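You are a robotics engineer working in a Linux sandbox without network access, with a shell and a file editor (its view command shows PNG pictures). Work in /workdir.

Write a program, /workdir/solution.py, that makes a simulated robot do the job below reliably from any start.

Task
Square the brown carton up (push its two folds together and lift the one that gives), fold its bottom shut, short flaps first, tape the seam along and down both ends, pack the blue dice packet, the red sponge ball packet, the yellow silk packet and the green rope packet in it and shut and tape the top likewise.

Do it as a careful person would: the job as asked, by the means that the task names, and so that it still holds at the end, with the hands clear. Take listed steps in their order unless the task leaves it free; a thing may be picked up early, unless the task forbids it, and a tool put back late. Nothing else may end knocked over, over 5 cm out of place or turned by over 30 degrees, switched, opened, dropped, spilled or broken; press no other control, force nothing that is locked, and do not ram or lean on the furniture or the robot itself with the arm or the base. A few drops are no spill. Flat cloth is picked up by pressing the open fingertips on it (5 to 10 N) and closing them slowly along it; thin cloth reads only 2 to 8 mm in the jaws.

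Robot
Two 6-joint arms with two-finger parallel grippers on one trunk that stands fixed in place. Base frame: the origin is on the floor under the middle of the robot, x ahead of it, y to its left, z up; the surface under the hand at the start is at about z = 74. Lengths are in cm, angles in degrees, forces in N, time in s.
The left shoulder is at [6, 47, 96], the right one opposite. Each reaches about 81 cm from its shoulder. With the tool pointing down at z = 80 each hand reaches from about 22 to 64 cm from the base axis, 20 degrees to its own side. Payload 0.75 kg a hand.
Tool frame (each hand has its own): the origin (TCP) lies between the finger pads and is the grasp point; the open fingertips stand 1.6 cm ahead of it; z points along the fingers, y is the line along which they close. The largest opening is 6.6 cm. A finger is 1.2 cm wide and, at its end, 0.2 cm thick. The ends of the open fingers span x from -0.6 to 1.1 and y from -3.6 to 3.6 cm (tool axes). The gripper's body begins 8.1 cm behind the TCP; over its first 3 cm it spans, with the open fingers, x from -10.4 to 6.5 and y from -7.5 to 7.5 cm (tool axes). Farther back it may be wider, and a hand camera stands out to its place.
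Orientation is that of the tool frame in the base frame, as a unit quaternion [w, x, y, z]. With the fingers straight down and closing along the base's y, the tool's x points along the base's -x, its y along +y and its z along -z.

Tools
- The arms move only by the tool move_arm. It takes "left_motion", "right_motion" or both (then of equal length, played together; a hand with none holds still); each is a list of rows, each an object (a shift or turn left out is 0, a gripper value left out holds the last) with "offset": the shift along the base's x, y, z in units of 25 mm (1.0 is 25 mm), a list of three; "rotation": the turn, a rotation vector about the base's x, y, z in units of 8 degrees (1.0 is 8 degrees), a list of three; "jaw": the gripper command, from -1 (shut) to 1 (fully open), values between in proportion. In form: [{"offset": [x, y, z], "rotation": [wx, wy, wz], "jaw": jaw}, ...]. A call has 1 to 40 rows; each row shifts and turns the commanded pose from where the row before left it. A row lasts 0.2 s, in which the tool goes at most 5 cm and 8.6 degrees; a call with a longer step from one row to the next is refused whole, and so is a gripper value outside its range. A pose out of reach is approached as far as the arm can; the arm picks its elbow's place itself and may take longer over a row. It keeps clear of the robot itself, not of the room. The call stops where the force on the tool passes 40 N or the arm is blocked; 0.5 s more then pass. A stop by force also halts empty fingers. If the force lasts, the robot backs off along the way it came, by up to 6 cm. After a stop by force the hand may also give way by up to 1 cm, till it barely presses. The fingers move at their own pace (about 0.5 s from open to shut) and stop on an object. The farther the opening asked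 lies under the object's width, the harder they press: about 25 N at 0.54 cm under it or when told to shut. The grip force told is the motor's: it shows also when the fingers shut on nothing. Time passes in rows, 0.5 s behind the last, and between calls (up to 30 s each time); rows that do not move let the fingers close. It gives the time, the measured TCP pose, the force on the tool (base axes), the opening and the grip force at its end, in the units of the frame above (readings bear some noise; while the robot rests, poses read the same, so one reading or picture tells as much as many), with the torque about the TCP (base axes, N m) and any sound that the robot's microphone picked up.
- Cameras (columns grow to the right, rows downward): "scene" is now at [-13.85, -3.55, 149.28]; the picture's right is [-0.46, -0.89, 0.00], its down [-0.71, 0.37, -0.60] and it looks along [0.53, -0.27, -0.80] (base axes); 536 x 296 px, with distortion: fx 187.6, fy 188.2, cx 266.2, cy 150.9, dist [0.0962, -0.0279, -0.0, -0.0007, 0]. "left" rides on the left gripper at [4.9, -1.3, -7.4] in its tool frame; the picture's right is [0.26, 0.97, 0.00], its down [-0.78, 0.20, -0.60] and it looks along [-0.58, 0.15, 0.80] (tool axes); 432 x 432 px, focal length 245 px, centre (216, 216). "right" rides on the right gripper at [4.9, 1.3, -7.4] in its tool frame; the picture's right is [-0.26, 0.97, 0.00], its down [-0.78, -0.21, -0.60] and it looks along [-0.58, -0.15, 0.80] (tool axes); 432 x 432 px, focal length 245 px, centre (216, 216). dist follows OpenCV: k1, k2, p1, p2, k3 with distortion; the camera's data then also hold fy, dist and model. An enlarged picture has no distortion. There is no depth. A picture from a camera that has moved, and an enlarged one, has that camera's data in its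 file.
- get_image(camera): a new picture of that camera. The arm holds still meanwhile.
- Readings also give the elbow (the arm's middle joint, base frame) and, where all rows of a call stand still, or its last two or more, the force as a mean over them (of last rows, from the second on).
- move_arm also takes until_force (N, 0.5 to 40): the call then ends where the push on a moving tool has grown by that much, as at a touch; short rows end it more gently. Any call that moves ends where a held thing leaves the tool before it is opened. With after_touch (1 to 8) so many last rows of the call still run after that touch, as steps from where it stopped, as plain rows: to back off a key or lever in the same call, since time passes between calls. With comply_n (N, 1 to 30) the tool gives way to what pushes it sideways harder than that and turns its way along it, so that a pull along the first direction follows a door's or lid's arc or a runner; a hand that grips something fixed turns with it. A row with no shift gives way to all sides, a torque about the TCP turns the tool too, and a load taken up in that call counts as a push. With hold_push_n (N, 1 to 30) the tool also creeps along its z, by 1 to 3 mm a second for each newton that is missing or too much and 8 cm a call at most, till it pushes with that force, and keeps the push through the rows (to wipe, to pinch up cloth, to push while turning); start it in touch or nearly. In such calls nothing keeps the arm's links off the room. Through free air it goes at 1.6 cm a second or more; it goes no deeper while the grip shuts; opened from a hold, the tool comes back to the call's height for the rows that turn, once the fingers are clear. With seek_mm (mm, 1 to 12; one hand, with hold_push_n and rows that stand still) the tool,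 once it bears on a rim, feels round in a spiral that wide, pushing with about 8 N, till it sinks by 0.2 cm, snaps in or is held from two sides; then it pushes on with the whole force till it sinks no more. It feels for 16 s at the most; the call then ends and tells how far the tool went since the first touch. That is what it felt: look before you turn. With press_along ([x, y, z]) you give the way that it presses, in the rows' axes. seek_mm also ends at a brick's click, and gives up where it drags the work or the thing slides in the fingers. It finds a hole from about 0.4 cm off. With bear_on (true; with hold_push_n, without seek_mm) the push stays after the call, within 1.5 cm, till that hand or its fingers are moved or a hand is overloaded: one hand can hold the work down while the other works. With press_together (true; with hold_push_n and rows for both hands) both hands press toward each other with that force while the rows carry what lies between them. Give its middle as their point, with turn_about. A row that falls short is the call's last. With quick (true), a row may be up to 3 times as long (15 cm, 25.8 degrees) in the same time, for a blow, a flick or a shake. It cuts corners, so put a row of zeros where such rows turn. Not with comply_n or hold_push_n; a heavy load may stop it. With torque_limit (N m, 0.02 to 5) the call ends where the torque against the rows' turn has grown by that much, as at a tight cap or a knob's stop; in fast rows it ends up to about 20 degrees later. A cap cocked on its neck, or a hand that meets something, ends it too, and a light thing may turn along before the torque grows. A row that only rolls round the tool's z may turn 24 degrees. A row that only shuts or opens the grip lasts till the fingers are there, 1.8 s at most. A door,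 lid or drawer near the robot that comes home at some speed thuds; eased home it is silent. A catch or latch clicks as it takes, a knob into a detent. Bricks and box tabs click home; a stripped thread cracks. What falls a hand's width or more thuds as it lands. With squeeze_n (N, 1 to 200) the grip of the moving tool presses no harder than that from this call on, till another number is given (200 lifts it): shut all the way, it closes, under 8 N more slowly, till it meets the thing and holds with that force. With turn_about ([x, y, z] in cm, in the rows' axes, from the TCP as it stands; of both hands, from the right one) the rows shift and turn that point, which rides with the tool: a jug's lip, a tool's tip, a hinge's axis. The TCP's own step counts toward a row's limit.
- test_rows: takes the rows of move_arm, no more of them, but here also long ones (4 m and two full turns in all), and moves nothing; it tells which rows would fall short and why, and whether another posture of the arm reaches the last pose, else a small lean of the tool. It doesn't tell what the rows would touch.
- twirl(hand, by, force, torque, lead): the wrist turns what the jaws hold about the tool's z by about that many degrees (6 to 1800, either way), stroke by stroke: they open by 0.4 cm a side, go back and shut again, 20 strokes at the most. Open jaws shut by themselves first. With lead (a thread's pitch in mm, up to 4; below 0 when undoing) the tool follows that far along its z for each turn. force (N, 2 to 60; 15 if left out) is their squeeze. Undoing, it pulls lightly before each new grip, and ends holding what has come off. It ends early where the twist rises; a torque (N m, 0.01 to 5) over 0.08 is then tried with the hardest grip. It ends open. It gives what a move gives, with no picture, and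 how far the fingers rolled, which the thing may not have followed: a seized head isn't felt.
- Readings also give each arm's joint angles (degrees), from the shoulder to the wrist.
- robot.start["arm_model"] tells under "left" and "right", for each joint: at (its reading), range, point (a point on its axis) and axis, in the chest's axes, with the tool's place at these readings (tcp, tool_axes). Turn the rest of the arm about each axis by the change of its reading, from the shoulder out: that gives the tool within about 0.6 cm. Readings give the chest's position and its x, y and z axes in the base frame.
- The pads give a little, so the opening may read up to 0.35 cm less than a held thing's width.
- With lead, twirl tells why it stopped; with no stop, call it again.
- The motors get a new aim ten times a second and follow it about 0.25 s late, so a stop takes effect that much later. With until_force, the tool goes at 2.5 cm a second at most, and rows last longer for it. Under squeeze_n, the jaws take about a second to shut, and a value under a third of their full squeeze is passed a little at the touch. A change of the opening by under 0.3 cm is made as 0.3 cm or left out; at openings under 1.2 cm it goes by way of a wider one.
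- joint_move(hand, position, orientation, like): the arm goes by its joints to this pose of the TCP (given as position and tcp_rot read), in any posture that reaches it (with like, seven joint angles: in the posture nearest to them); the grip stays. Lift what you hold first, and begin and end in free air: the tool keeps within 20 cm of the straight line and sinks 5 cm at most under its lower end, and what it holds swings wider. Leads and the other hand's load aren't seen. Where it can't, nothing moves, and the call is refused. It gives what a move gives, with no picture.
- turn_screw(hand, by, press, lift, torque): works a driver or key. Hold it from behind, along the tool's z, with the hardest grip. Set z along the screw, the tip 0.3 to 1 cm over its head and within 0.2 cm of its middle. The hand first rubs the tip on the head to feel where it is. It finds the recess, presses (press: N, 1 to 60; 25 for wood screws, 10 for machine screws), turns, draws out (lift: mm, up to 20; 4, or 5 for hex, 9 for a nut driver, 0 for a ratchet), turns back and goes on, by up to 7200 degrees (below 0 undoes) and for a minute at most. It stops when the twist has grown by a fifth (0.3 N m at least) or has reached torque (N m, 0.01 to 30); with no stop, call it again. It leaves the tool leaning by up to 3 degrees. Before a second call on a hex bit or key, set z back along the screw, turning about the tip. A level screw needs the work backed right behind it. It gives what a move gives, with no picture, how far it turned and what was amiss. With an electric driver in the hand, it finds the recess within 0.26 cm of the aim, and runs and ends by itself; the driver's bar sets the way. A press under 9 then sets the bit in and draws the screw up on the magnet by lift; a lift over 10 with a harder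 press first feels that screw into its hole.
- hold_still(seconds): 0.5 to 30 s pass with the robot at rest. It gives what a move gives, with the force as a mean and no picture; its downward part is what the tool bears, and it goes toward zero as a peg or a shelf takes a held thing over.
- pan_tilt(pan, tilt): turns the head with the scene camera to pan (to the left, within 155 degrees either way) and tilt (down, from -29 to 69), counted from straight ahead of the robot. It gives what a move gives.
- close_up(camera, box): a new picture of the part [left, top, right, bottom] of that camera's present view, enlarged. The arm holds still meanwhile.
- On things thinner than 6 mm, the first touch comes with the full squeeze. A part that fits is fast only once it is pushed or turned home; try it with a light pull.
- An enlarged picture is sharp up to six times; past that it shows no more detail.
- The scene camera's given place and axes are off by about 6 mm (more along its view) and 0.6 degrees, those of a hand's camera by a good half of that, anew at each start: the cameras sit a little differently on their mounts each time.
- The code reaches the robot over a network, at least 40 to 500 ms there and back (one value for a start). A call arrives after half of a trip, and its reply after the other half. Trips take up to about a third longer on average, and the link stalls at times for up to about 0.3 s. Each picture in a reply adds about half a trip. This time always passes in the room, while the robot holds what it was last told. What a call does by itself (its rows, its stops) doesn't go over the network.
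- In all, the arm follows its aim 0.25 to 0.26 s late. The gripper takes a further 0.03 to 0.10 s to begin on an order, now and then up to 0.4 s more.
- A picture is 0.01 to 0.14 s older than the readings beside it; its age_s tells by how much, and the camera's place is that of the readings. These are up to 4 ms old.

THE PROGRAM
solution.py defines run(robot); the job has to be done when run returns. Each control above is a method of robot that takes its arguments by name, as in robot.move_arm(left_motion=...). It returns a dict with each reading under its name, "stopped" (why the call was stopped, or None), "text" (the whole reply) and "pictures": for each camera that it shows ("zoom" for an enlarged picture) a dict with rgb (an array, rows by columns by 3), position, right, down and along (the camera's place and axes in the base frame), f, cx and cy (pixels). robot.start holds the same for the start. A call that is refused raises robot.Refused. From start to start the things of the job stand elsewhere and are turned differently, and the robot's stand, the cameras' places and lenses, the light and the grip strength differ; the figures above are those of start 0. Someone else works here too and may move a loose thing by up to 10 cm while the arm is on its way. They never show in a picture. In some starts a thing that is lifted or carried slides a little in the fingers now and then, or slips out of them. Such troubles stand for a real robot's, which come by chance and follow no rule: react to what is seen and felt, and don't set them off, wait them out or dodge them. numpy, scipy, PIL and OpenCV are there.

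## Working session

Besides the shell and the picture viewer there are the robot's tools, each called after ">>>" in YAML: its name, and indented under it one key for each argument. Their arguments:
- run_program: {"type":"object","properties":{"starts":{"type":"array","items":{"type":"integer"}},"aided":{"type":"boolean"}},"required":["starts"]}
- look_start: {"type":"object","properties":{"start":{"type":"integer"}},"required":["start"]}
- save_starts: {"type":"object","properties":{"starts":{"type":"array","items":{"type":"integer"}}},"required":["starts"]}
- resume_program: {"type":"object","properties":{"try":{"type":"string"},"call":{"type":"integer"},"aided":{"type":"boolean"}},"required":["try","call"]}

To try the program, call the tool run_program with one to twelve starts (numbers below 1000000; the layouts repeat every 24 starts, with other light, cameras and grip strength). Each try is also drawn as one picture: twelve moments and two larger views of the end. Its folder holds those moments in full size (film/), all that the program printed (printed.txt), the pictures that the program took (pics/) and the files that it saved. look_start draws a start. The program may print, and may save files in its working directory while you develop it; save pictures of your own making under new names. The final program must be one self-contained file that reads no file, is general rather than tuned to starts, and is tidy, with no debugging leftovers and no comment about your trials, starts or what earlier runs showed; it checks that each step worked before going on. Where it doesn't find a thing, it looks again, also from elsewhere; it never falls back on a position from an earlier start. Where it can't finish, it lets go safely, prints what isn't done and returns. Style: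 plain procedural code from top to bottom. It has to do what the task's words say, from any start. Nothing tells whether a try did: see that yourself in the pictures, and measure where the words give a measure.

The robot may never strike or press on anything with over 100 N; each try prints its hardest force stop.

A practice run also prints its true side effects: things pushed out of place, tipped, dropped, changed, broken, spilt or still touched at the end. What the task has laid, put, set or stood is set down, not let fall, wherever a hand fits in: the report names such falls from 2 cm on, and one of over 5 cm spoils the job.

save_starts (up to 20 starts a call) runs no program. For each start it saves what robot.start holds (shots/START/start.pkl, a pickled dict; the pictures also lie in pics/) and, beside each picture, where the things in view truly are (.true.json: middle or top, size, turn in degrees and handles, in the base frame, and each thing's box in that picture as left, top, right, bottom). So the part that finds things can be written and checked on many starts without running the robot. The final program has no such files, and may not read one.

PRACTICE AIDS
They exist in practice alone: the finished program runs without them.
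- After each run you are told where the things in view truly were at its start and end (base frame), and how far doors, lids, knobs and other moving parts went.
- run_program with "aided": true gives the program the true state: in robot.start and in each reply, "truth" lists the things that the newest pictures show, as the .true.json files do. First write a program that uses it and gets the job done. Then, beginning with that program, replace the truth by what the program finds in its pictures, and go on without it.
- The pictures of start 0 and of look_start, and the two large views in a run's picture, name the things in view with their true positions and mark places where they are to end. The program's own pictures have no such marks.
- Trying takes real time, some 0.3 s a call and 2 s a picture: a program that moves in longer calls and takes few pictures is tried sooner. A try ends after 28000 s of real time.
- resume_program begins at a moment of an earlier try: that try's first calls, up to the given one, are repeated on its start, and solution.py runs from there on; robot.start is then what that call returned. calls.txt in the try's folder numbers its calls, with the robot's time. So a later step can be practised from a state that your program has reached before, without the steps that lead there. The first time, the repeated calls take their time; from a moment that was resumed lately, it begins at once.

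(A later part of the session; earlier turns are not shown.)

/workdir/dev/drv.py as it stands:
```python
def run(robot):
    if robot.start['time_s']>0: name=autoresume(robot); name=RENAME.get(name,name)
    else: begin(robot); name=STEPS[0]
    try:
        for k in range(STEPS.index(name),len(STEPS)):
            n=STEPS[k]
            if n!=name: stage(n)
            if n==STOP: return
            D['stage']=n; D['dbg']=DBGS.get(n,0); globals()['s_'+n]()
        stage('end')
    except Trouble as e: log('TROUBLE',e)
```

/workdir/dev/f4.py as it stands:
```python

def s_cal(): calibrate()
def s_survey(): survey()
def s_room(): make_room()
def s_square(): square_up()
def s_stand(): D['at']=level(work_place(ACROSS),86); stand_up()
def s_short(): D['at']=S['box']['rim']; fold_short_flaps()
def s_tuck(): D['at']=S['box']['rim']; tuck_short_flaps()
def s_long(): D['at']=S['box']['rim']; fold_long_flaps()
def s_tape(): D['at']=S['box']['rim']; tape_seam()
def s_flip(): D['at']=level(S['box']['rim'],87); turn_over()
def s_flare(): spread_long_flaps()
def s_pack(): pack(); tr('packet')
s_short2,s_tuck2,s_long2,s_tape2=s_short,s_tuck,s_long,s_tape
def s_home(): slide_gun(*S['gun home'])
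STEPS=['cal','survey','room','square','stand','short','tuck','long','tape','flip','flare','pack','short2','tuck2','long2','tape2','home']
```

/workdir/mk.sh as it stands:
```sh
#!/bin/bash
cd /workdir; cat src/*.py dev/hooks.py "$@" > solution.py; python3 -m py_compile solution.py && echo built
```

```bash
cd /workdir && ls && ls runs | tail -8 && wc -l src/*.py dev/*.py && cat logs.sh go.sh
```

```text
__pycache__
dev
go.sh
last.sh
log.txt
logs.sh
mk.sh
mont.py
pics
runs
shots
solution.py
src
start0
view
098_start4
099_start4
100_start4
101_start4
102_start0
102_start21
102_start4
102_start7
   357 src/10_base.py
   171 src/20_see.py
   127 src/25_seebox.py
   111 src/30_calibrate.py
   216 src/50_flat.py
   293 src/60_box.py
   230 src/70_tape.py
   159 src/80_pack.py
    11 src/90_run.py
    28 dev/_cur.py
    11 dev/drv.py
    13 dev/e1.py
     9 dev/e10.py
    25 dev/e11.py
    10 dev/e12.py
    19 dev/e13.py
    15 dev/e14.py
    16 dev/e15.py
     4 dev/e16.py
    12 dev/e17.py
    13 dev/e18.py
    19 dev/e19.py
    13 dev/e2.py
     5 dev/e20.py
    15 dev/e21.py
    12 dev/e22.py
     9 dev/e23.py
    20 dev/e24.py
     7 dev/e25.py
    30 dev/e26.py
    22 dev/e3.py
    17 dev/e4.py
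    17 dev/e5.py
    23 dev/e6.py
    22 dev/e7.py
    20 dev/e8.py
    29 dev/e9.py
    13 dev/f1.py
     4 dev/f2.py
     6 dev/f3.py
    16 dev/f4.py
    19 dev/fitk.py
    38 dev/g1.py
   190 dev/hooks.py
    14 dev/kin.py
    24 dev/lay.py
   242 dev/lib0.py
    50 dev/off.py
    16 dev/ortho.py
    44 dev/s1.py
    43 dev/s2.py
    31 dev/s3.py
   165 dev/steps.py
    18 dev/t1.py
    22 dev/t2.py
     9 dev/tl.py
    27 dev/viz.py
    22 dev/wp.py
    16 dev/x1.py
    11 dev/x2.py
  3170 total
#!/bin/bash
# usage: logs.sh [run] [grep -v pattern]
n=${1:-$(ls /workdir/runs | tail -1 | cut -c1-3)}
for d in /workdir/runs/${n}_*; do echo "== $(basename $d)"; grep -v -E "${2:-####}" $d/log.txt | cut -c1-${W:-190}; tail -n ${P:-4} $d/printed.txt | grep -v -i 'hardest\|^$'; done
#!/bin/bash
# usage: go.sh STOP "dict(stage=level)"
cd /workdir; (cat dev/f4.py; echo "STOP='$1'; DBGS=${2:-{\}}; RENAME={'end':'${3:-end}'}"; cat dev/drv.py) > dev/_cur.py; ./mk.sh dev/_cur.py
```

```bash
cd /workdir && cat src/10_base.py
```

```text
import cv2
import numpy as np
from scipy import ndimage
from scipy.optimize import least_squares
from scipy.spatial.transform import Rotation

# Lengths are in cm and angles in degrees, in the base frame.
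TABLE = 74.0
HANDS = ('left', 'right')
SIDE = {'left': 1, 'right': -1}
Z = np.array([0.0, 0.0, 1.0])
FLAT = np.array([1.0, 1.0, 0.0])
TIPS = np.array([0.35, 0.0, 1.6])

# What is known about this run: readings, aims, calibration and where things are.
S = {}


class Trouble(Exception):
    """A step that did not work and that trying again did not mend."""


# ---------------------------------------------------------------- geometry

def vec(*a):
    return np.array(a, float)


def sind(a):
    return np.sin(np.radians(a))


def cosd(a):
    return np.cos(np.radians(a))


def norm(v):
    return float(np.linalg.norm(v))


def unit(v):
    return np.asarray(v, float) / norm(v)


def wrap(a, period=360, middle=0):
    return (a - middle + period / 2) % period - period / 2 + middle


def heading(a):
    return vec(cosd(a), sind(a), 0)


def bearing(v):
    return float(np.degrees(np.arctan2(v[1], v[0])))


def level(p, z):
    return vec(p[0], p[1], z)


def turned(v):
    """The matrix of a rotation vector."""
    return Rotation.from_rotvec(np.radians(v)).as_matrix()


def rot(axis, a):
    return turned(unit(axis) * a)


def rotvec(R):
    return np.degrees(Rotation.from_matrix(R).as_rotvec())


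def tilted(d, tilt, roll=0):
    """Tool axes with the fingers leaning from straight down toward the level direction d."""
    y = np.cross(Z, d)
    z = d * sind(tilt) - Z * cosd(tilt)
    return np.column_stack([np.cross(y, z), y, z]) @ rot(Z, roll)


def pointing(z, x):
    """Tool axes with the fingers along z and the tool's x as near to x as can be."""
    x = unit(x - z * (x @ z))
    return np.column_stack([x, np.cross(z, x), z])


def finger_back(s):
    """The point s cm up the fingers' edge on the side of the camera's mount, in tool axes."""
    return vec(-0.14 - 0.35 * s, 0, 1.6 - 0.94 * s)


def finger_front(s):
    """The same on the side of the hand's camera."""
    return vec(0.85 + 0.19 * s, 0, 1.6 - 0.98 * s)


def tool_at(place, R, point=TIPS):
    """The pose that puts a point of the tool, by default the fingertips, at a place."""
    return place - R @ np.asarray(point, float), R


# ---------------------------------------------------------------- the arms

def shoulder(h):
    return vec(6, 47 * SIDE[h], 96)


def forward(h, q):
    """The tool's pose at six joint angles."""
    y = vec(0, 1, 0)
    upper = turned(Z * q[0]) @ turned(y * q[1])
    fore = upper @ turned(y * q[2])
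    R = fore @ turned(Z * q[3]) @ turned(y * q[4]) @ turned(Z * q[5])
    return shoulder(h) + upper @ vec(5.96, 0, 30) + fore[:, 2] * 30 + R[:, 2] * 19.97, R


def stretch(h, p, R):
    """How far the wrist lies from the shoulder; the arm is straight at about 60."""
    return norm(p - R[:, 2] * 19.97 - shoulder(h))


def inverse(h, p, R):
    """The joint angles for a pose, with the wrist bent the way it is now."""
    w = p - R[:, 2] * 19.97 - shoulder(h)
    upper, fore, crook = np.hypot(5.96, 30), 30.0, np.arctan2(5.96, 30)
    d = min(norm(w), upper + fore - 1e-6)
    q0 = np.arctan2(w[1], w[0])
    q1 = np.arctan2(np.hypot(w[0], w[1]), w[2]) - crook
    q1 -= np.arccos((upper ** 2 + d * d - fore ** 2) / (2 * upper * d))
    q2 = np.arccos((d * d - upper ** 2 - fore ** 2) / (2 * upper * fore)) + crook
    M = Rotation.from_euler('ZY', [q0, q1 + q2]).as_matrix().T @ R
    q = np.degrees([q0, q1, q2, np.arctan2(M[1, 2], M[0, 2]),
                    np.arccos(np.clip(M[2, 2], -1, 1)), np.arctan2(M[2, 1], -M[2, 0])])
    if S['reply'][h + '_joint angles'][5] < 0:
        q[3:] = wrap(q[3] + 180), -q[4], wrap(q[5] + 180)
    return q


def corrected(h, p, R, sign):
    """Takes a pose as read to the true one (sign 1) or back (sign -1)."""
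    q = inverse(h, p, R)
    p0, R0 = forward(h, q)
    p1, R1 = forward(h, q + sign * S['offsets'][h])
    return p + p1 - p0, R1 @ R0.T @ R


def strain(h, p, R):
    """Above 0 where a pose comes close to the end of the arm's reach or of a joint."""
    q, d = inverse(h, p, R), stretch(h, p, R)
    return max(d - 57, 25 - d, (q[1] - 64) / 2.5, (abs(q[3]) - 160) / 3, (q[4] - 115) / 3, (abs(q[5]) - 165) / 3)


def easiest(h, options, poses):
    """The first option whose poses lie well within a hand's reach, or else the one nearest to that."""
    return min(options, key=lambda option: max(0, *[strain(h, *w[:2]) for w in poses(option)]))


def in_reach(h, p, R):
    out = p - R[:, 2] * 19.97 - shoulder(h)
    return p - unit(out) * max(0, norm(out) - 59.5), R


def call(name, **args):
    reply = getattr(S['robot'], name)(**args)
    if 'left_position' in reply:
        S['reply'] = reply
    return reply


def reading(h):
    w, x, y, z = S['reply'][h + '_tcp_rot']
    return np.array(S['reply'][h + '_position'], float), Rotation.from_quat([x, y, z, w]).as_matrix()


def pose(h):
    return corrected(h, *reading(h), 1)


def aim(h):
    return corrected(h, *S['aim'][h], 1)


def gap(h):
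    return S['reply'][h + '_finger_gap']


def force(h):
    return vec(*S['reply'][h + '_wrist_force'])


def heard(sound):
    return any(line.startswith('heard') and sound in line for line in S['reply']['text'].splitlines())


def move(left=None, right=None, step=3.0, turn=7.0, still=0, **options):
    """Runs each hand through its waypoints (place, axes[, opening]). False if it was stopped."""
    ways = {h: [w] if isinstance(w, tuple) else list(w) for h, w in zip(HANDS, (left, right)) if w}
    rows = {h: [] for h in ways}
    at = {h: S['aim'][h] for h in ways}
    for k in range(max(map(len, ways.values()))):
        points = {h: w[min(k, len(w) - 1)] for h, w in ways.items()}
        to = {h: in_reach(h, *corrected(h, w[0], w[1], -1)) for h, w in points.items()}
        legs = {h: (to[h][0] - at[h][0], rotvec(to[h][1] @ at[h][1].T)) for h in ways}
        n = int(np.ceil(max(max(norm(d) / step, norm(w) / turn, 0.5) for d, w in legs.values())))
        for h, (d, w) in legs.items():
            row = {'offset': (d / n / 2.5).tolist(), 'rotation': (w / n / 8).tolist()}
            if len(points[h]) > 2:
                row['jaw'] = float(np.clip(points[h][2] / 3.3 - 1, -1, 1))
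            rows[h] += [row] * n
        at = to
    rows = {h: r + [{'offset': [0, 0, 0]}] * still for h, r in rows.items()}
    for first in range(0, len(rows[next(iter(rows))]), 40):
        reply = call('move_arm', **{h + '_motion': r[first:first + 40] for h, r in rows.items()}, **options)
        short = [h for h in ways if reply['stopped'] or h + ' hand out of reach' in reply['text']]
        if short:
            break
    for h in ways:
        S['aim'][h] = reading(h) if h in short else at[h]
    if 'hold_push_n' in options:
        S['crept'] |= set(ways)
    return not short


def shift(left=None, right=None, **options):
    shifts = {h: d for h, d in zip(HANDS, (left, right)) if d is not None}
    return move(**{h: (aim(h)[0] + d, aim(h)[1]) for h, d in shifts.items()}, **options)


def jaws(h, opening, still=3, **options):
    return move(**{h: aim(h) + (opening,)}, still=still, **options)


def between(h, a, b, t):
    """The pose part of the way from a to b, with the wrist's roll kept inside its range."""
    p = a[0] + (b[0] - a[0]) * t
    axis = np.cross(a[1][:, 2], b[1][:, 2])
    angle = np.degrees(np.arctan2(norm(axis), a[1][:, 2] @ b[1][:, 2]))
    R = rot(axis, angle * t) @ a[1] if angle > 0.01 else a[1]
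    roll = inverse(h, *a[:2])[5] * (1 - t) + inverse(h, *b[:2])[5] * t
    return p, R @ rot(Z, roll - inverse(h, p, R)[5])


def travel(left=None, right=None, step=4.0, turn=8.0, **options):
    """Like move, for long ways through free air."""
    ways = {}
    for h, way in zip(HANDS, (left, right)):
        if way:
            ways[h], a = [], aim(h)
            for b in [way] if isinstance(way, tuple) else way:
                ways[h] += [between(h, a, b, t) + b[2:] for t in np.linspace(0, 1, 7)[1:]]
                a = b
    return move(**ways, step=step, turn=turn, **options)


def follow(left=None, right=None, point=(0, 0, 0), mask=1, gain=0.7, cap=4.0, lagging=False, **options):
    """Takes waypoints one call at a time, and adds to each what a point of the tool has lagged so far."""
    ways = {h: w for h, w in zip(HANDS, (left, right)) if w}
    lag = {h: (aim(h)[0] - pose(h)[0]) * lagging for h in ways}
    for points in zip(*ways.values()):
        if not move(**{h: (w[0] + lag[h],) + w[1:] for h, w in zip(ways, points)}, **options):
            return False
        for h, w in zip(ways, points):
            p, R = pose(h)
            lag[h] = lag[h] + gain * mask * (w[0] - p + (w[1] - R) @ point)
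            lag[h] *= min(1, cap / max(norm(lag[h]), 1e-6))
    return True


def come_down(height=4.0, point=(0, 0, 0), **goals):
    """Lowers hands onto their poses from above, all in one direction so that friction stays the same."""
    ways = {h: [(g[0] + Z * height * k,) + g[1:] for k in (1, 0.5, 0.15, 0)] for h, g in goals.items()}
    return follow(**ways, point=point, gain=0.8, step=1.2, still=1)


def raised(goal, height):
    return (goal[0] + Z * height,) + goal[1:]


def relax(*hands):
    """Takes the push out of hands that bear on something."""
    move(**{h: pose(h) for h in hands}, step=1)


def bear_down(h, depth):
    """Aims a hand that rests on something below where it is, so that it presses on."""
    shift(**{h: Z * (pose(h)[0][2] - depth - aim(h)[0][2])}, step=0.4, still=2)


def touch_down(h, depth, push):
    """Lowers a hand till it meets something. Friction can stop it early, so it has to stop twice in one place."""
    goal, last = raised(aim(h), -depth), None
    for _ in range(7):
        if move(**{h: goal}, step=0.4, until_force=push):
            return False
        if last is not None and norm(pose(h)[0] - last) < 0.15:
            break
        last = pose(h)[0]
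    return True


def parked(h):
    return vec(27, 50 * SIDE[h], 104), tilted(heading(0), 0), 6.6


def reset_aim(h):
    """Sets a hand's aim anew in free air, as pressing with a set force shifts it by an unknown way."""
    if h in S['crept']:
        p, R = S['aim'][h]
        x, y, z, w = Rotation.from_matrix(R).as_quat().tolist()
        call('joint_move', hand=h, position=p.tolist(), orientation=[w, x, y, z],
             like=list(S['reply'][h + '_joint angles']))
        S['crept'].remove(h)


def park(*hands):
    """Takes empty hands up and out of the camera's view."""
    up = {h: Z * (103 - pose(h)[0][2]) for h in hands if pose(h)[0][2] < 100}
    if up:
        shift(**up)
    travel(**{h: parked(h) for h in hands})
    for h in hands:
        reset_aim(h)


# ---------------------------------------------------------------- the cameras

def camera(picture, error):
    """A scene picture's camera with its error of place and turn taken out."""
    axes = np.column_stack([picture['right'], picture['down'], picture['along']])
    return dict(picture, place=picture['position'] + error[:3], axes=turned(error[3:]) @ axes)


def project(cam, points):
    d = (np.asarray(points, float) - cam['place']) @ cam['axes']
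    xy = d[..., :2] / d[..., 2:]
    if 'dist' in cam:
        r2 = (xy ** 2).sum(-1, keepdims=True)
        xy = xy * (1 + cam['dist'][0] * r2 + cam['dist'][1] * r2 ** 2)
    return xy * vec(cam['f'], cam.get('fy', cam['f'])) + vec(cam['cx'], cam['cy'])


def look_at(place, half):
    """An enlarged scene picture that shows about half cm above and below a place."""
    cam = camera(S['scene'], S['lens'])
    rows, columns = cam['rgb'].shape[:2]
    r = half * cam['f'] / norm(place - cam['place']) * vec(columns / rows, 1)
    middle = np.clip(project(cam, place), r, vec(columns, rows) - r)
    box = [int(round(v)) for v in (*(middle - r), *(middle + r))]
    return camera(call('close_up', camera='scene', box=box)['pictures']['zoom'], S['lens'])


def hand_view(h):
    """A picture from a hand's camera, placed by where that hand truly is."""
    picture = call('get_image', camera=h)['pictures'][h]
    (p, R), (q, Q) = reading(h), pose(h)
    axes = np.column_stack([picture['right'], picture['down'], picture['along']])
    return dict(picture, place=q + Q @ R.T @ (picture['position'] - p), axes=Q @ R.T @ axes)
```

```bash
cd /workdir && cat src/70_tape.py
```

```text
# ---------------------------------------------------------------- taping

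def gun_in_hand(swivel, slide=0.0, depth=0.0, twist=0.0):
    """The roller's middle and the gun's axes in the right tool's frame."""
    G = rot(vec(0, 1, 0), -swivel) @ rot(Z, twist) @ np.diag([1.0, -1.0, -1.0])
    return G @ (GUN_ROLLER - vec(slide - 5.6, -1.8, depth - 0.7)), G


def measure_gun():
    """Finds how the gun sits in the jaws, from its red handle and its orange tape."""
    p, R = pose('right')
    cam = look_at(p + R @ S['grip'][0] * 0.3, 17)
    maps = colours(cam['rgb'])
    clear = 1 - maps['robot']
    red, orange = (2 * maps['red'] - 1) * clear, (2 * np.maximum(maps['orange'], maps['red']) - 1) * clear
    area = (cam['f'] / norm(p - cam['place'])) ** 2
    loose = vec(20, 1, 1, 1.2)

    def score(x):
        roller, G = gun_in_hand(*x)
        handle, *tape = (p + (roller + (solid - GUN_ROLLER) @ G.T) @ R.T for solid in (GUN_HANDLE, GUN_ROLL, GUN_TAPE))
        fit = (silhouette(cam, [handle]) * red).sum() + (silhouette(cam, tape) * orange).sum()
        return fit / area - 0.5 * norm((x - S['seat']) / loose) ** 2

    first = max((S['seat'] + vec(a, 0, 0, 0) for a in range(-25, 26, 2)), key=score)
    S['seat'], best = climb(score, first, vec(2, 0.7, 0.5, 1.5))
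    S['grip'] = gun_in_hand(*S['seat'])
    return best


def roller_at(place, lean):
    """The right hand's pose with the roller at a place and the handle leaning toward the near end of the box."""
    _, u, w = box_axes()
    roller, G = S['grip']
    return tool_at(place, rot(-w, lean) @ np.column_stack([-Z, u, -w]) @ G.T, roller)


def gun_turning():
    """Poses through which the right wrist turns the hanging gun round, beside the box."""
    p = vec(38, S['box']['rim'][1] - 31, 103)
    R = tilted(heading(S['gun rest'][1]), 0, 180)
    roll = inverse('right', p, R)[5] % 360
    return [(p, R @ rot(Z, -a)) for a in np.linspace(0, roll + 90, 8)]


def gun_grip(place, yaw):
    return place + rot(Z, yaw) @ vec(-5.6, -1.8, -0.7), tilted(heading(yaw), 5, 180)


def holds_gun():
    return 1.4 < gap('right') < 2.7


def take_gun():
    """Takes the tape gun by its handle. Lifted, it swivels in the jaws till the handle bears on the hand."""
    for _ in range(4):
        S['gun rest'] = insist('the tape gun', find_gun)
        grip = gun_grip(*S['gun rest'])
        travel(right=raised(grip, 14) + (5.3,))
        come_down(5, right=grip)
        jaws('right', 0, 6)
        DBG('gripped', at=grip[0])
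        if holds_gun() and gun_lies_at(*S['gun rest']):
            shift(right=Z * 8, step=1, still=3)
            shift(right=Z * 14, step=2, still=3)
            turning = gun_turning()
            move(right=turning[0], step=2, turn=5)
            move(right=turning[1:], turn=8)
            S['seat'] = vec(38, 0, 0, 0)
            S['grip'] = gun_in_hand(*S['seat'])
            if holds_gun():
                return
            move(right=turning[::-1], turn=8)
        jaws('right', 5.6)
        relax('right')
        park('right')
    raise Trouble('I cannot take the tape gun')


def put_gun_back():
    """Sets the gun's head down first and draws the handle down after it."""
    p, R = gun_grip(*S['gun rest'])
    turning = gun_turning()
    travel(right=turning[-1], step=2, turn=5)
    reset_aim('right')
    move(right=turning[::-1], turn=8)
    way = [(p + heading(S['gun rest'][1]) * 20 * (1 - cosd(a)) + Z * (20 * sind(a) + 0.5), R) for a in (55, 45, 36, 27, 18, 9)]
    move(right=way[0], step=2, turn=5)
    move(right=way[1:] + [(p + Z * 1.5, R)], step=1, still=2)
    move(right=(p, R), step=0.3, until_force=12)
    DBG('laid', at=p)
    jaws('right', 5.6)
    relax('right')
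    shift(right=Z * 14, step=2)
    park('right')
    S['busy'].discard('right')


def roller():
    p, R = pose('right')
    return p + R @ S['grip'][0]


def roll_along(way, gain=0.6, **options):
    """Leads the roller through (place, lean, push), square to the box, and gives how often the tape ran off the roll.

    The push aims beyond a wall. In that direction the soft wrist is left to give way, which presses the roller on.
    """
    _, u, w = box_axes()
    rips = 0
    for place, lean, push in way:
        p, R = roller_at(place + u * push, lean)
        move(right=tool_at(place + u * push + S['lag'], turned(S['twist']) @ R, S['grip'][0]), step=0.6, turn=2.5, **options)
        rips += heard('rip')
        miss, askew = place - roller(), rotvec(R @ pose('right')[1].T)
        if push:
            miss = u * (u @ (p - pose('right')[0])) + w * (w @ miss) / 2 + Z * miss[2]
            askew -= w * (w @ askew)
        S['lag'] = np.clip(S['lag'] + gain * miss * (FLAT if options else 1), -4, 4)
        S['twist'] = np.clip(S['twist'] + gain * askew, -12, 12)
        DBG_ROLL(place, lean, S['lag'])
    return rips


def hold_beside_seam():
    rim, u, w = box_axes()

    def at(height):
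        return tool_at(rim + w * 5.5 + Z * (height + 0.2), tilted(heading(-75), 50), finger_front(0)) + (0,)

    relax('left')
    shift(left=Z * 4, step=0.7)
    follow(left=[at(z) for z in (4, 3, 2, 1, 0.3)], point=TIPS, gain=0.6, step=0.8)
    bear_down('left', 3)


def start_tape(lane, push):
    """Starts the tape halfway down the far end and rolls up to the rim. True if it ran all the way."""
    rim, u, w = box_axes()

    def at(along, height, aside=0.0):
        return rim + u * along + w * (lane + aside) + Z * height

    move(right=roller_at(at(15.5, 3), 8), step=2, still=2)
    roll_along([(at(15.5, 3), 8, 0)] * 2)
    measure_gun()
    roll_along([(at(15, z, 0.6), 8, 0) for z in (0, -2.5, -4.5, -5.6)])
    roll_along([(at(12.6, -5.6, 0.6), 8, k) for k in (1, -0.1, -push / 2, -push)])
    DBG('wall')
    return roll_along([(at(12.6, z), 8, -push) for z in (-4.2, -2.7, -1.2)]) == 3


def lay_tape():
    """Rolls one strip up the far end, along the seam and down the near end, and snaps it off."""
    see_box()
    rim, u, w = box_axes()
    press = {'hold_push_n': 5, 'press_along': [0, 0, -1]}

    def at(along, height):
        return rim + u * along + Z * height

    S.update(lag=np.zeros(3), twist=np.zeros(3))
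    travel(right=roller_at(at(15, 4) - w * 18, 8), step=2, turn=5)
    measure_gun()
    for lane, push in ((0, 1.9), (0.5, 2.4), (-0.6, 2.4), (0, 3)):
        started = start_tape(lane, push)
        if started or push == 3:
            break
        S['lag'] *= Z
        roll_along([(at(16, z), 8, 0) for z in (-1, 5, 11)], gain=0)
    rim = rim + u * np.clip((roller() - rim) @ u - 12.3, -1.5, 1.5)
    roll_along([(at(12.6, 0), 10, -1.3)])
    S['lag'] -= w * (w @ S['lag']) / 2
    roll_along([(at(12.4, 1), 12, -0.2), (at(11.8, 1.6), 14, 0), (at(10.8, 1.6), 15, 0)])
    DBG('rim')
    measure_gun()
    roll_along([(at(x, 1.6), 15, 0) for x in (9.5, 7.5, 5.2)], **press)
    hold_beside_seam()
    DBG('aside')
    measure_gun()
    roll_along([(at(x, 1.6), 15, 0) for x in np.linspace(2.6, -10.4, 6)], **press)
    DBG('near')
    S['lag'][2] = aim('right')[0][2] + (aim('right')[1] @ S['grip'][0] - roller())[2]
    roll_along([(at(x, z), lean, 0) for x, z, lean in ((-11.8, 1.5, 18), (-12.8, 1.4, 25), (-13.3, 1.1, 35),
                                                       (-13.6, 0.7, 47), (-13.7, 0.3, 59), (-13.6, 0, 69))])
    S['twist'] = S['twist'] + Z * 3
    roll_along([(at(x, -0.1), 69, 0) for x in (-12.7, -11.7)], gain=0)
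    DBG('over')
    roll_along([(at(-11.7, z), 69, 0) for z in (-0.1, -0.3, -1.2, -2.2, -3.2)], gain=0, still=3,
               hold_push_n=6, press_along=u.tolist())
    DBG('down')
    shift(right=-u * 4, step=0.7)
    shift(right=Z * 6 - w * 8, step=0.7)
    shift(right=Z * 8 - w * 8, step=1)
    reset_aim('right')
    relax('left')
    shift(left=Z * 6, step=1)
    park('left')
    S['busy'] = {'right'}
    DBG('taped')
    return started


def tape_shows():
    """Whether the tape lies all along the seam and down the near end."""
    see_box()
    rim, u, _ = box_axes()
    cam = look_at(rim - u * 3, 14)
    orange = colours(cam['rgb'])['orange']
    seam = np.linspace(rim + u * 10.3, rim - u * 10.8, 40) + Z * 0.2
    tail = np.linspace(rim - Z, rim - Z * 4.2, 8) - u * 11.4
    return all((sample(orange, project(cam, points)) > 0.4).mean() > 0.9 for points in (seam, tail))


def tape_seam():
    """Tapes the flaps that the left hand holds down, and lays a second strip where the first has gaps."""
    take_gun()
    for attempt in range(3):
        if attempt:
            hold_long_flaps()
        taped = lay_tape() and tape_shows()
        if taped:
            break
    put_gun_back()
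    if not taped:
        raise Trouble('the tape does not stick all the way')
    S['box']['taped'] = True
    see_box()
```

```bash
cd /workdir && cat src/60_box.py
```

```text
# ---------------------------------------------------------------- handling the box

# Headings of the box's length: across the robot for the short flaps and for packing, away from it for the rest.
ACROSS, AWAY = -86.0, -10.0
BOX_HALF = vec(11.4, 7.8)


def box_axes():
    """The middle of the box's rim, the direction of its length and the one across it."""
    u = heading(S['box']['yaw'])
    return S['box']['rim'], u, np.cross(Z, u)


def work_place(yaw):
    """Where the box stands clear of the tray and as near as can be to the middle of both hands' reach."""
    def cost(p):
        faults = [2.5 - clearance(S['tray'], p, yaw, BOX_HALF),
                  S['edge'] - outline(p, yaw, (-11.4, 11.4), (-7.8, 7.8))[:, 0].min()]
        return np.maximum(faults, 0).sum() + 0.05 * norm(p - vec(40.5, -13.5, 0))

    return min((vec(x, y, 0) for x in np.arange(38, 44, 0.5) for y in np.arange(-26, -12, 0.5)), key=cost)


def raise_tube():
    """Takes the lying tube by its upper bottom flap and stands it on its top flaps."""
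    middle, u, w = box_axes()
    middle, goal = level(middle, TABLE + 7.85), work_place(ACROSS)

    def hold(angle, along, lift=2.5):
        t = angle / 90
        B = rot(Z, wrap(ACROSS - S['box']['yaw']) * t ** 3) @ rot(-u, angle)
        place = middle + (goal - middle) * vec(t, t ** 3, 0)
        place[2] = TABLE + 12.45 * sind(angle) + 7.85 * cosd(angle) + lift * min(1, 2 * t)
        return place + B @ (u * along - w * 10.8 + Z * 7.65), B @ rot(-u, max(0, 22 - angle)) @ pointing(w, u)

    along = min(np.arange(-6, 3.1), key=lambda k: abs(k) / 4 + max(0, *[strain('right', *hold(a, k)) + 1 for a in (0, 90)]))
    p, R = hold(0, along)
    travel(right=[(p + Z * 18 - w * 3, hold(60, along)[1], 6.6), (p - w * 5.5 + Z * 4, R)])
    follow(right=[(p - w * k + Z * k * 0.37, R) for k in (5, 4, 2, 0)], step=1, still=1)
    jaws('right', 0, 5)
    move(right=[hold(a, along) for a in range(10, 91, 10)], step=1.5, turn=5)
    DBG('up')
    follow(right=[hold(90, along, lift) for lift in (2.5, 2.5, 1.3, 0.2)], mask=FLAT, step=0.6, still=1)
    DBG('down')
    jaws('right', 4)
    shift(right=Z * 6)
    park('right')
    return dict(S['box'], rim=level(goal, RIM_UPSIDE_DOWN), yaw=ACROSS, lying=False)


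def stand_up():
    for _ in range(3):
        S['box'] = insist('the opened carton', likeliest_box, raise_tube(), S['box'])
        if not S['box']['lying']:
            return
    raise Trouble('the carton does not stay on its end')


def move_box(goal, goal_yaw, lift, true_up=0.0):
    """Takes the standing box by its right-hand long flap to a place and a heading, and slides that side on by true_up."""
    rim, u, w = box_axes()
    turn = wrap(goal_yaw - S['box']['yaw'])
    flare = max(0, -S['box']['flaps'][3])
    out, up = (Z * cosd(a) - w * sind(a) for a in (flare, min(flare, 15)))
    hinge = -heading(S['box']['yaw'] + 90 - S['box']['skew']) * 7.65

    def held(t, height, side):
        B = rot(Z, turn * t)
        return rim + (goal - rim) * FLAT * t + B @ (hinge + up * 6.2) + Z * height, B @ pointing(-up, u * side)

    side = easiest('right', (-1, 1), lambda k: [held(t, 0, k) for t in np.linspace(0, 1, 7)])

    def hold(t, height):
        return held(t, height, side)

    R = hold(0, 0)[1]
    travel(right=(rim + hinge + out * 11.2 + Z * 4, R, 4.5))
    follow(right=[(rim + hinge + out * (6.2 + k), R) for k in (5, 4, 1.5, 0)], step=1, still=1)
    jaws('right', 0, 4)
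    if lift:
        follow(right=[hold(t, lift) for t in (0, 0.25, 0.5, 0.75, 1, 1)] + [hold(1, lift / 2), hold(1, 0)],
               mask=FLAT, step=1, turn=5)
        DBG('carried')
    if true_up:
        shift(right=heading(goal_yaw) * true_up + Z * 0.4, step=0.4, still=2)
        DBG('trued')
    jaws('right', 4)
    relax('right')
    shift(right=rot(Z, turn) @ out * 5 + Z * 2)
    park('right')
    S['box'].update(rim=level(goal, rim[2]), yaw=goal_yaw)
    see_box()


def place_box(yaw):
    """Brings the box to the work place at a heading, and trues it up while its walls are still loose."""
    goal = work_place(yaw)
    for _ in range(5):
        box = S['box']
        loose = box['rim'][2] > RIM_UPRIGHT + 3 and box['flaps'][0] < 45
        if norm((goal - box['rim']) * FLAT) > 2 or abs(wrap(yaw - box['yaw'])) > 6:
            move_box(goal, yaw, 0.3 if S['packed'] else 3)
        elif loose and abs(box['skew']) > 4:
            move_box(box['rim'], box['yaw'], 0, 15.3 * sind(box['skew']) + 0.5 * np.sign(box['skew']))
        else:
            return


def push_short_flaps():
    """Folds both short flaps in at once, so that the box stays put."""
    rim, u, w = box_axes()

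    def at(h, tilt, angle, radius, off=0.3):
        n = SIDE[h] * heading(S['box']['yaw'] - S['box']['skew'] * np.interp(angle, (16, 48), (1, 0)))
        spot = rim - Z * 0.3 - u * SIDE[h] * 11.2 + rot(np.cross(Z, n), angle) @ (Z * radius - n * off)
        return tool_at(spot, tilted(n, tilt), finger_front(0) if angle > 50 else finger_back(0)) + (6,)

    tilts = {h: easiest(h, range(41, 54, 2), lambda t: [at(h, t, 112, 4.2)]) for h in HANDS}
    travel(**{h: at(h, tilts[h], 0, 13, 3) for h in HANDS})
    come_down(**{h: at(h, tilts[h], 0, 5.7, 1.8) for h in HANDS})
    DBG('short', tilts)
    for angles in ((0, 8, 16), (26, 37, 48), (60, 72, 84), (98, 112)):
        follow(**{h: [at(h, tilts[h], a, np.interp(a, (0, 60, 90), (5.7, 4.6, 4.2))) for a in angles] for h in HANDS},
               point=TIPS, step=0.7, turn=3)
        DBG(angles[-1])
    shift(left=Z * 6, right=Z * 6, step=1.5)
    shift(left=Z * 6 - u * 8, right=Z * 8 + u * 5)
    park(*HANDS)
    S['box']['flaps'][:2] = 62
    see_box(0, 1)


def fold_short_flaps():
    for _ in range(3):
        place_box(ACROSS)
        push_short_flaps()
        if min(S['box']['flaps'][:2]) > 40:
            return
    raise Trouble('the short flaps do not stay folded')


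def tuck(end):
    """Bends a short flap far down between the jaws, so that it springs back no higher than level."""
    rim, u, w = box_axes()
    packed = bool(S['packed'])

    def at(inside, height, jaw):
        return tool_at(rim + u * end * (11.2 - inside) + Z * height, tilted(w, 10)) + (jaw,)

    travel(right=at(1.5, 10, 6.6))
    come_down(right=at(1.5, 3, 6.6), point=TIPS)
    follow(right=[at(1.5, z, 6.6) for z in (0, -2.5, -3.6)], point=TIPS, step=0.8)
    DBG('in')
    move(right=(aim('right')[0] + u * end * 1.2, aim('right')[1], 1), step=0.3, still=6, squeeze_n=10 if packed else 200)
    DBG('tucked')
    if packed:
        call('hold_still', seconds=20)
        DBG('held')
    move(right=(aim('right')[0] - u * end * 2.5, aim('right')[1], 6), step=0.8, still=1, squeeze_n=200)
    DBG('open')
    shift(right=Z * 14, step=1.5)
    S['box']['flaps'][0 if end > 0 else 1] = 86 if packed else 96


def tuck_short_flaps():
    for attempt in range(4):
        place_box(AWAY)
        ends = [end for end, angle in zip((1, -1), S['box']['flaps']) if angle < 70 or attempt == 0]
        if not ends:
            return
        for end in ends:
            tuck(end)
        park('right')
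        see_box(0, 1)
    raise Trouble('the short flaps spring back too far')


def hold_long_flaps():
    """Holds both long flaps down with the open left hand, near their near end."""
    rim, u, _ = box_axes()

    def hold(height):
        return tool_at(rim - u * 4.5 + Z * (height + 0.2), tilted(heading(-62), 50), finger_front(0)) + (6.6,)

    travel(left=hold(9))
    follow(left=[hold(z) for z in (7, 6, 5, 4, 3, 2, 1, 0.3)], point=TIPS, gain=0.6, step=0.6)
    bear_down('left', 3)
    S['box']['flaps'][:] = 90
    S['busy'].add('left')


def push_long_flaps():
    """Folds both long flaps in at once and leaves the left hand holding them down."""
    rim, u, w = box_axes()
    axes = {'left': tilted(heading(-78), 52), 'right': tilted(w, 48)}

    def at(h, inside, height):
        return tool_at(rim + u + w * SIDE[h] * (7.6 - inside) + Z * (height + 0.2), axes[h]) + (0,)

    def both(*points):
        return {h: [at(h, *p) for p in points] for h in HANDS}

    out = -2.5 + 5 * np.tan(np.radians(min(0, *S['box']['flaps'][2:])))
    travel(**both((out - 1.5, 11)))
    come_down(**{h: at(h, out, 5) for h in HANDS}, point=TIPS)
    DBG('long')
    for points in ([(x, 5) for x in np.arange(out + 1.5, -0.5, 1.2)] + [(0, 5), (0.8, 5), (1.6, 5)],
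                   [(2.4, 4.9), (3.1, 4.5), (3.7, 3.8)], [(4.2, 3), (4.5, 2), (4.5, 1), (4.5, 0.2), (4.5, -0.3)]):
        follow(**both(*points), point=TIPS, gain=0.6, step=0.7)
        DBG(points[-1])
    shift(left=Z * 4 + w * 1.5, step=1)
    shift(left=Z * 4)
    hold_long_flaps()
    DBG('held')
    shift(right=Z * 4 - w, step=1)
    shift(right=Z * 6 - w * 8)
    park('right')


def fold_long_flaps():
    for _ in range(3):
        push_long_flaps()
        box = find_box(S['box'])
        if box and min(box['flaps'][2:]) > 82:
            S['box'] = box
            return
        relax('left')
        park('left')
        S['busy'].clear()
        S['box']['flaps'][2:] = 50
        see_box(0, 1, 2, 3)
    raise Trouble('the long flaps do not lie flat')


def turn_over():
    """Lifts the box between the open fingertips of both hands and turns it the right way up."""
    rim, u, w = box_axes()
    middle = level(rim, TABLE + 10.8)
    lag = {h: np.zeros(3) for h in HANDS}
    twist = {h: np.eye(3) for h in HANDS}

    def at(h, roll, tilt, height, off=0.0):
        return tool_at(middle + Z * height + w * SIDE[h] * (7.85 + off), tilted(-w * SIDE[h], tilt, roll * SIDE[h])) + (6.6,)

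    def carry(*points):
        """Both hands have to stay on one axis and square to the walls, or the box slips."""
        for point in points:
            goals = {h: at(h, *point) for h in HANDS}
            move(**{h: (g[0] + lag[h], twist[h] @ g[1]) for h, g in goals.items()}, step=1, turn=6, still=1,
                 hold_push_n=9, press_together=True)
            for h, g in goals.items():
                p, R = pose(h)
                miss = g[0] - p
                lag[h] = np.clip(lag[h] + 0.7 * (miss - w * (miss @ w)), -5, 5)
                twist[h] = turned(0.6 * rotvec(g[1] @ R.T)) @ twist[h]
            DBG_FLIP(point, goals)
        DBG(points[-1])

    travel(**{h: at(h, 180, 55, 17, 5) for h in HANDS})
    come_down(8, **{h: at(h, 180, 55, 0, 1.8) for h in HANDS}, point=TIPS)
    shift(left=-w * 2.3, right=w * 2.3, step=0.5, still=2)
    lag.update({h: aim(h)[0] - at(h, 180, 55, 0)[0] for h in HANDS})
    carry(*[(180, 55, 0)] * 3)
    carry((180, 64, 2.5), (180, 74, 5), (180, 83, 7.5), (180, 90, 9), (180, 90, 9))
    carry(*[(roll, 90, 9) for roll in range(200, 361, 20)])
    carry((0, 83, 6), (0, 74, 2), (0, 64, -1), (0, 56, -2.5), (0, 54, -3.8))
    shift(left=w * 5, right=-w * 5, step=0.7)
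    shift(left=w * 3 + Z * 16, right=Z * 16 - w * 3, step=2)
    park(*HANDS)
    S['box'].update(rim=level(rim, RIM_UPRIGHT), flaps=np.zeros(4), skew=0.0)
    see_box()


def spread_long_flaps():
    """Bends both long flaps outward at once, to let a hand into the box."""
    rim, u, w = box_axes()
    axes = {'left': tilted(heading(-80), 40), 'right': tilted(w, 42)}

    def at(h, angle, above=0.1):
        edge = rim + w * SIDE[h] * (7.65 + 7.4 * sind(angle)) + Z * (7.4 * cosd(angle) + above)
        return tool_at(edge, axes[h], finger_front(3)) + (0,)

    travel(**{h: at(h, -8, 6) for h in HANDS})
    come_down(3, **{h: at(h, -8, 0.7) for h in HANDS}, point=TIPS)
    follow(**{h: [at(h, a) for a in np.linspace(0, 58, 8)] for h in HANDS}, gain=0.6, step=0.7)
    DBG('spread')
    relax(*HANDS)
    shift(left=Z * 7, right=Z * 7, step=1.5)
    park(*HANDS)
    S['box']['flaps'][2:] = -33
    see_box(2, 3)
```

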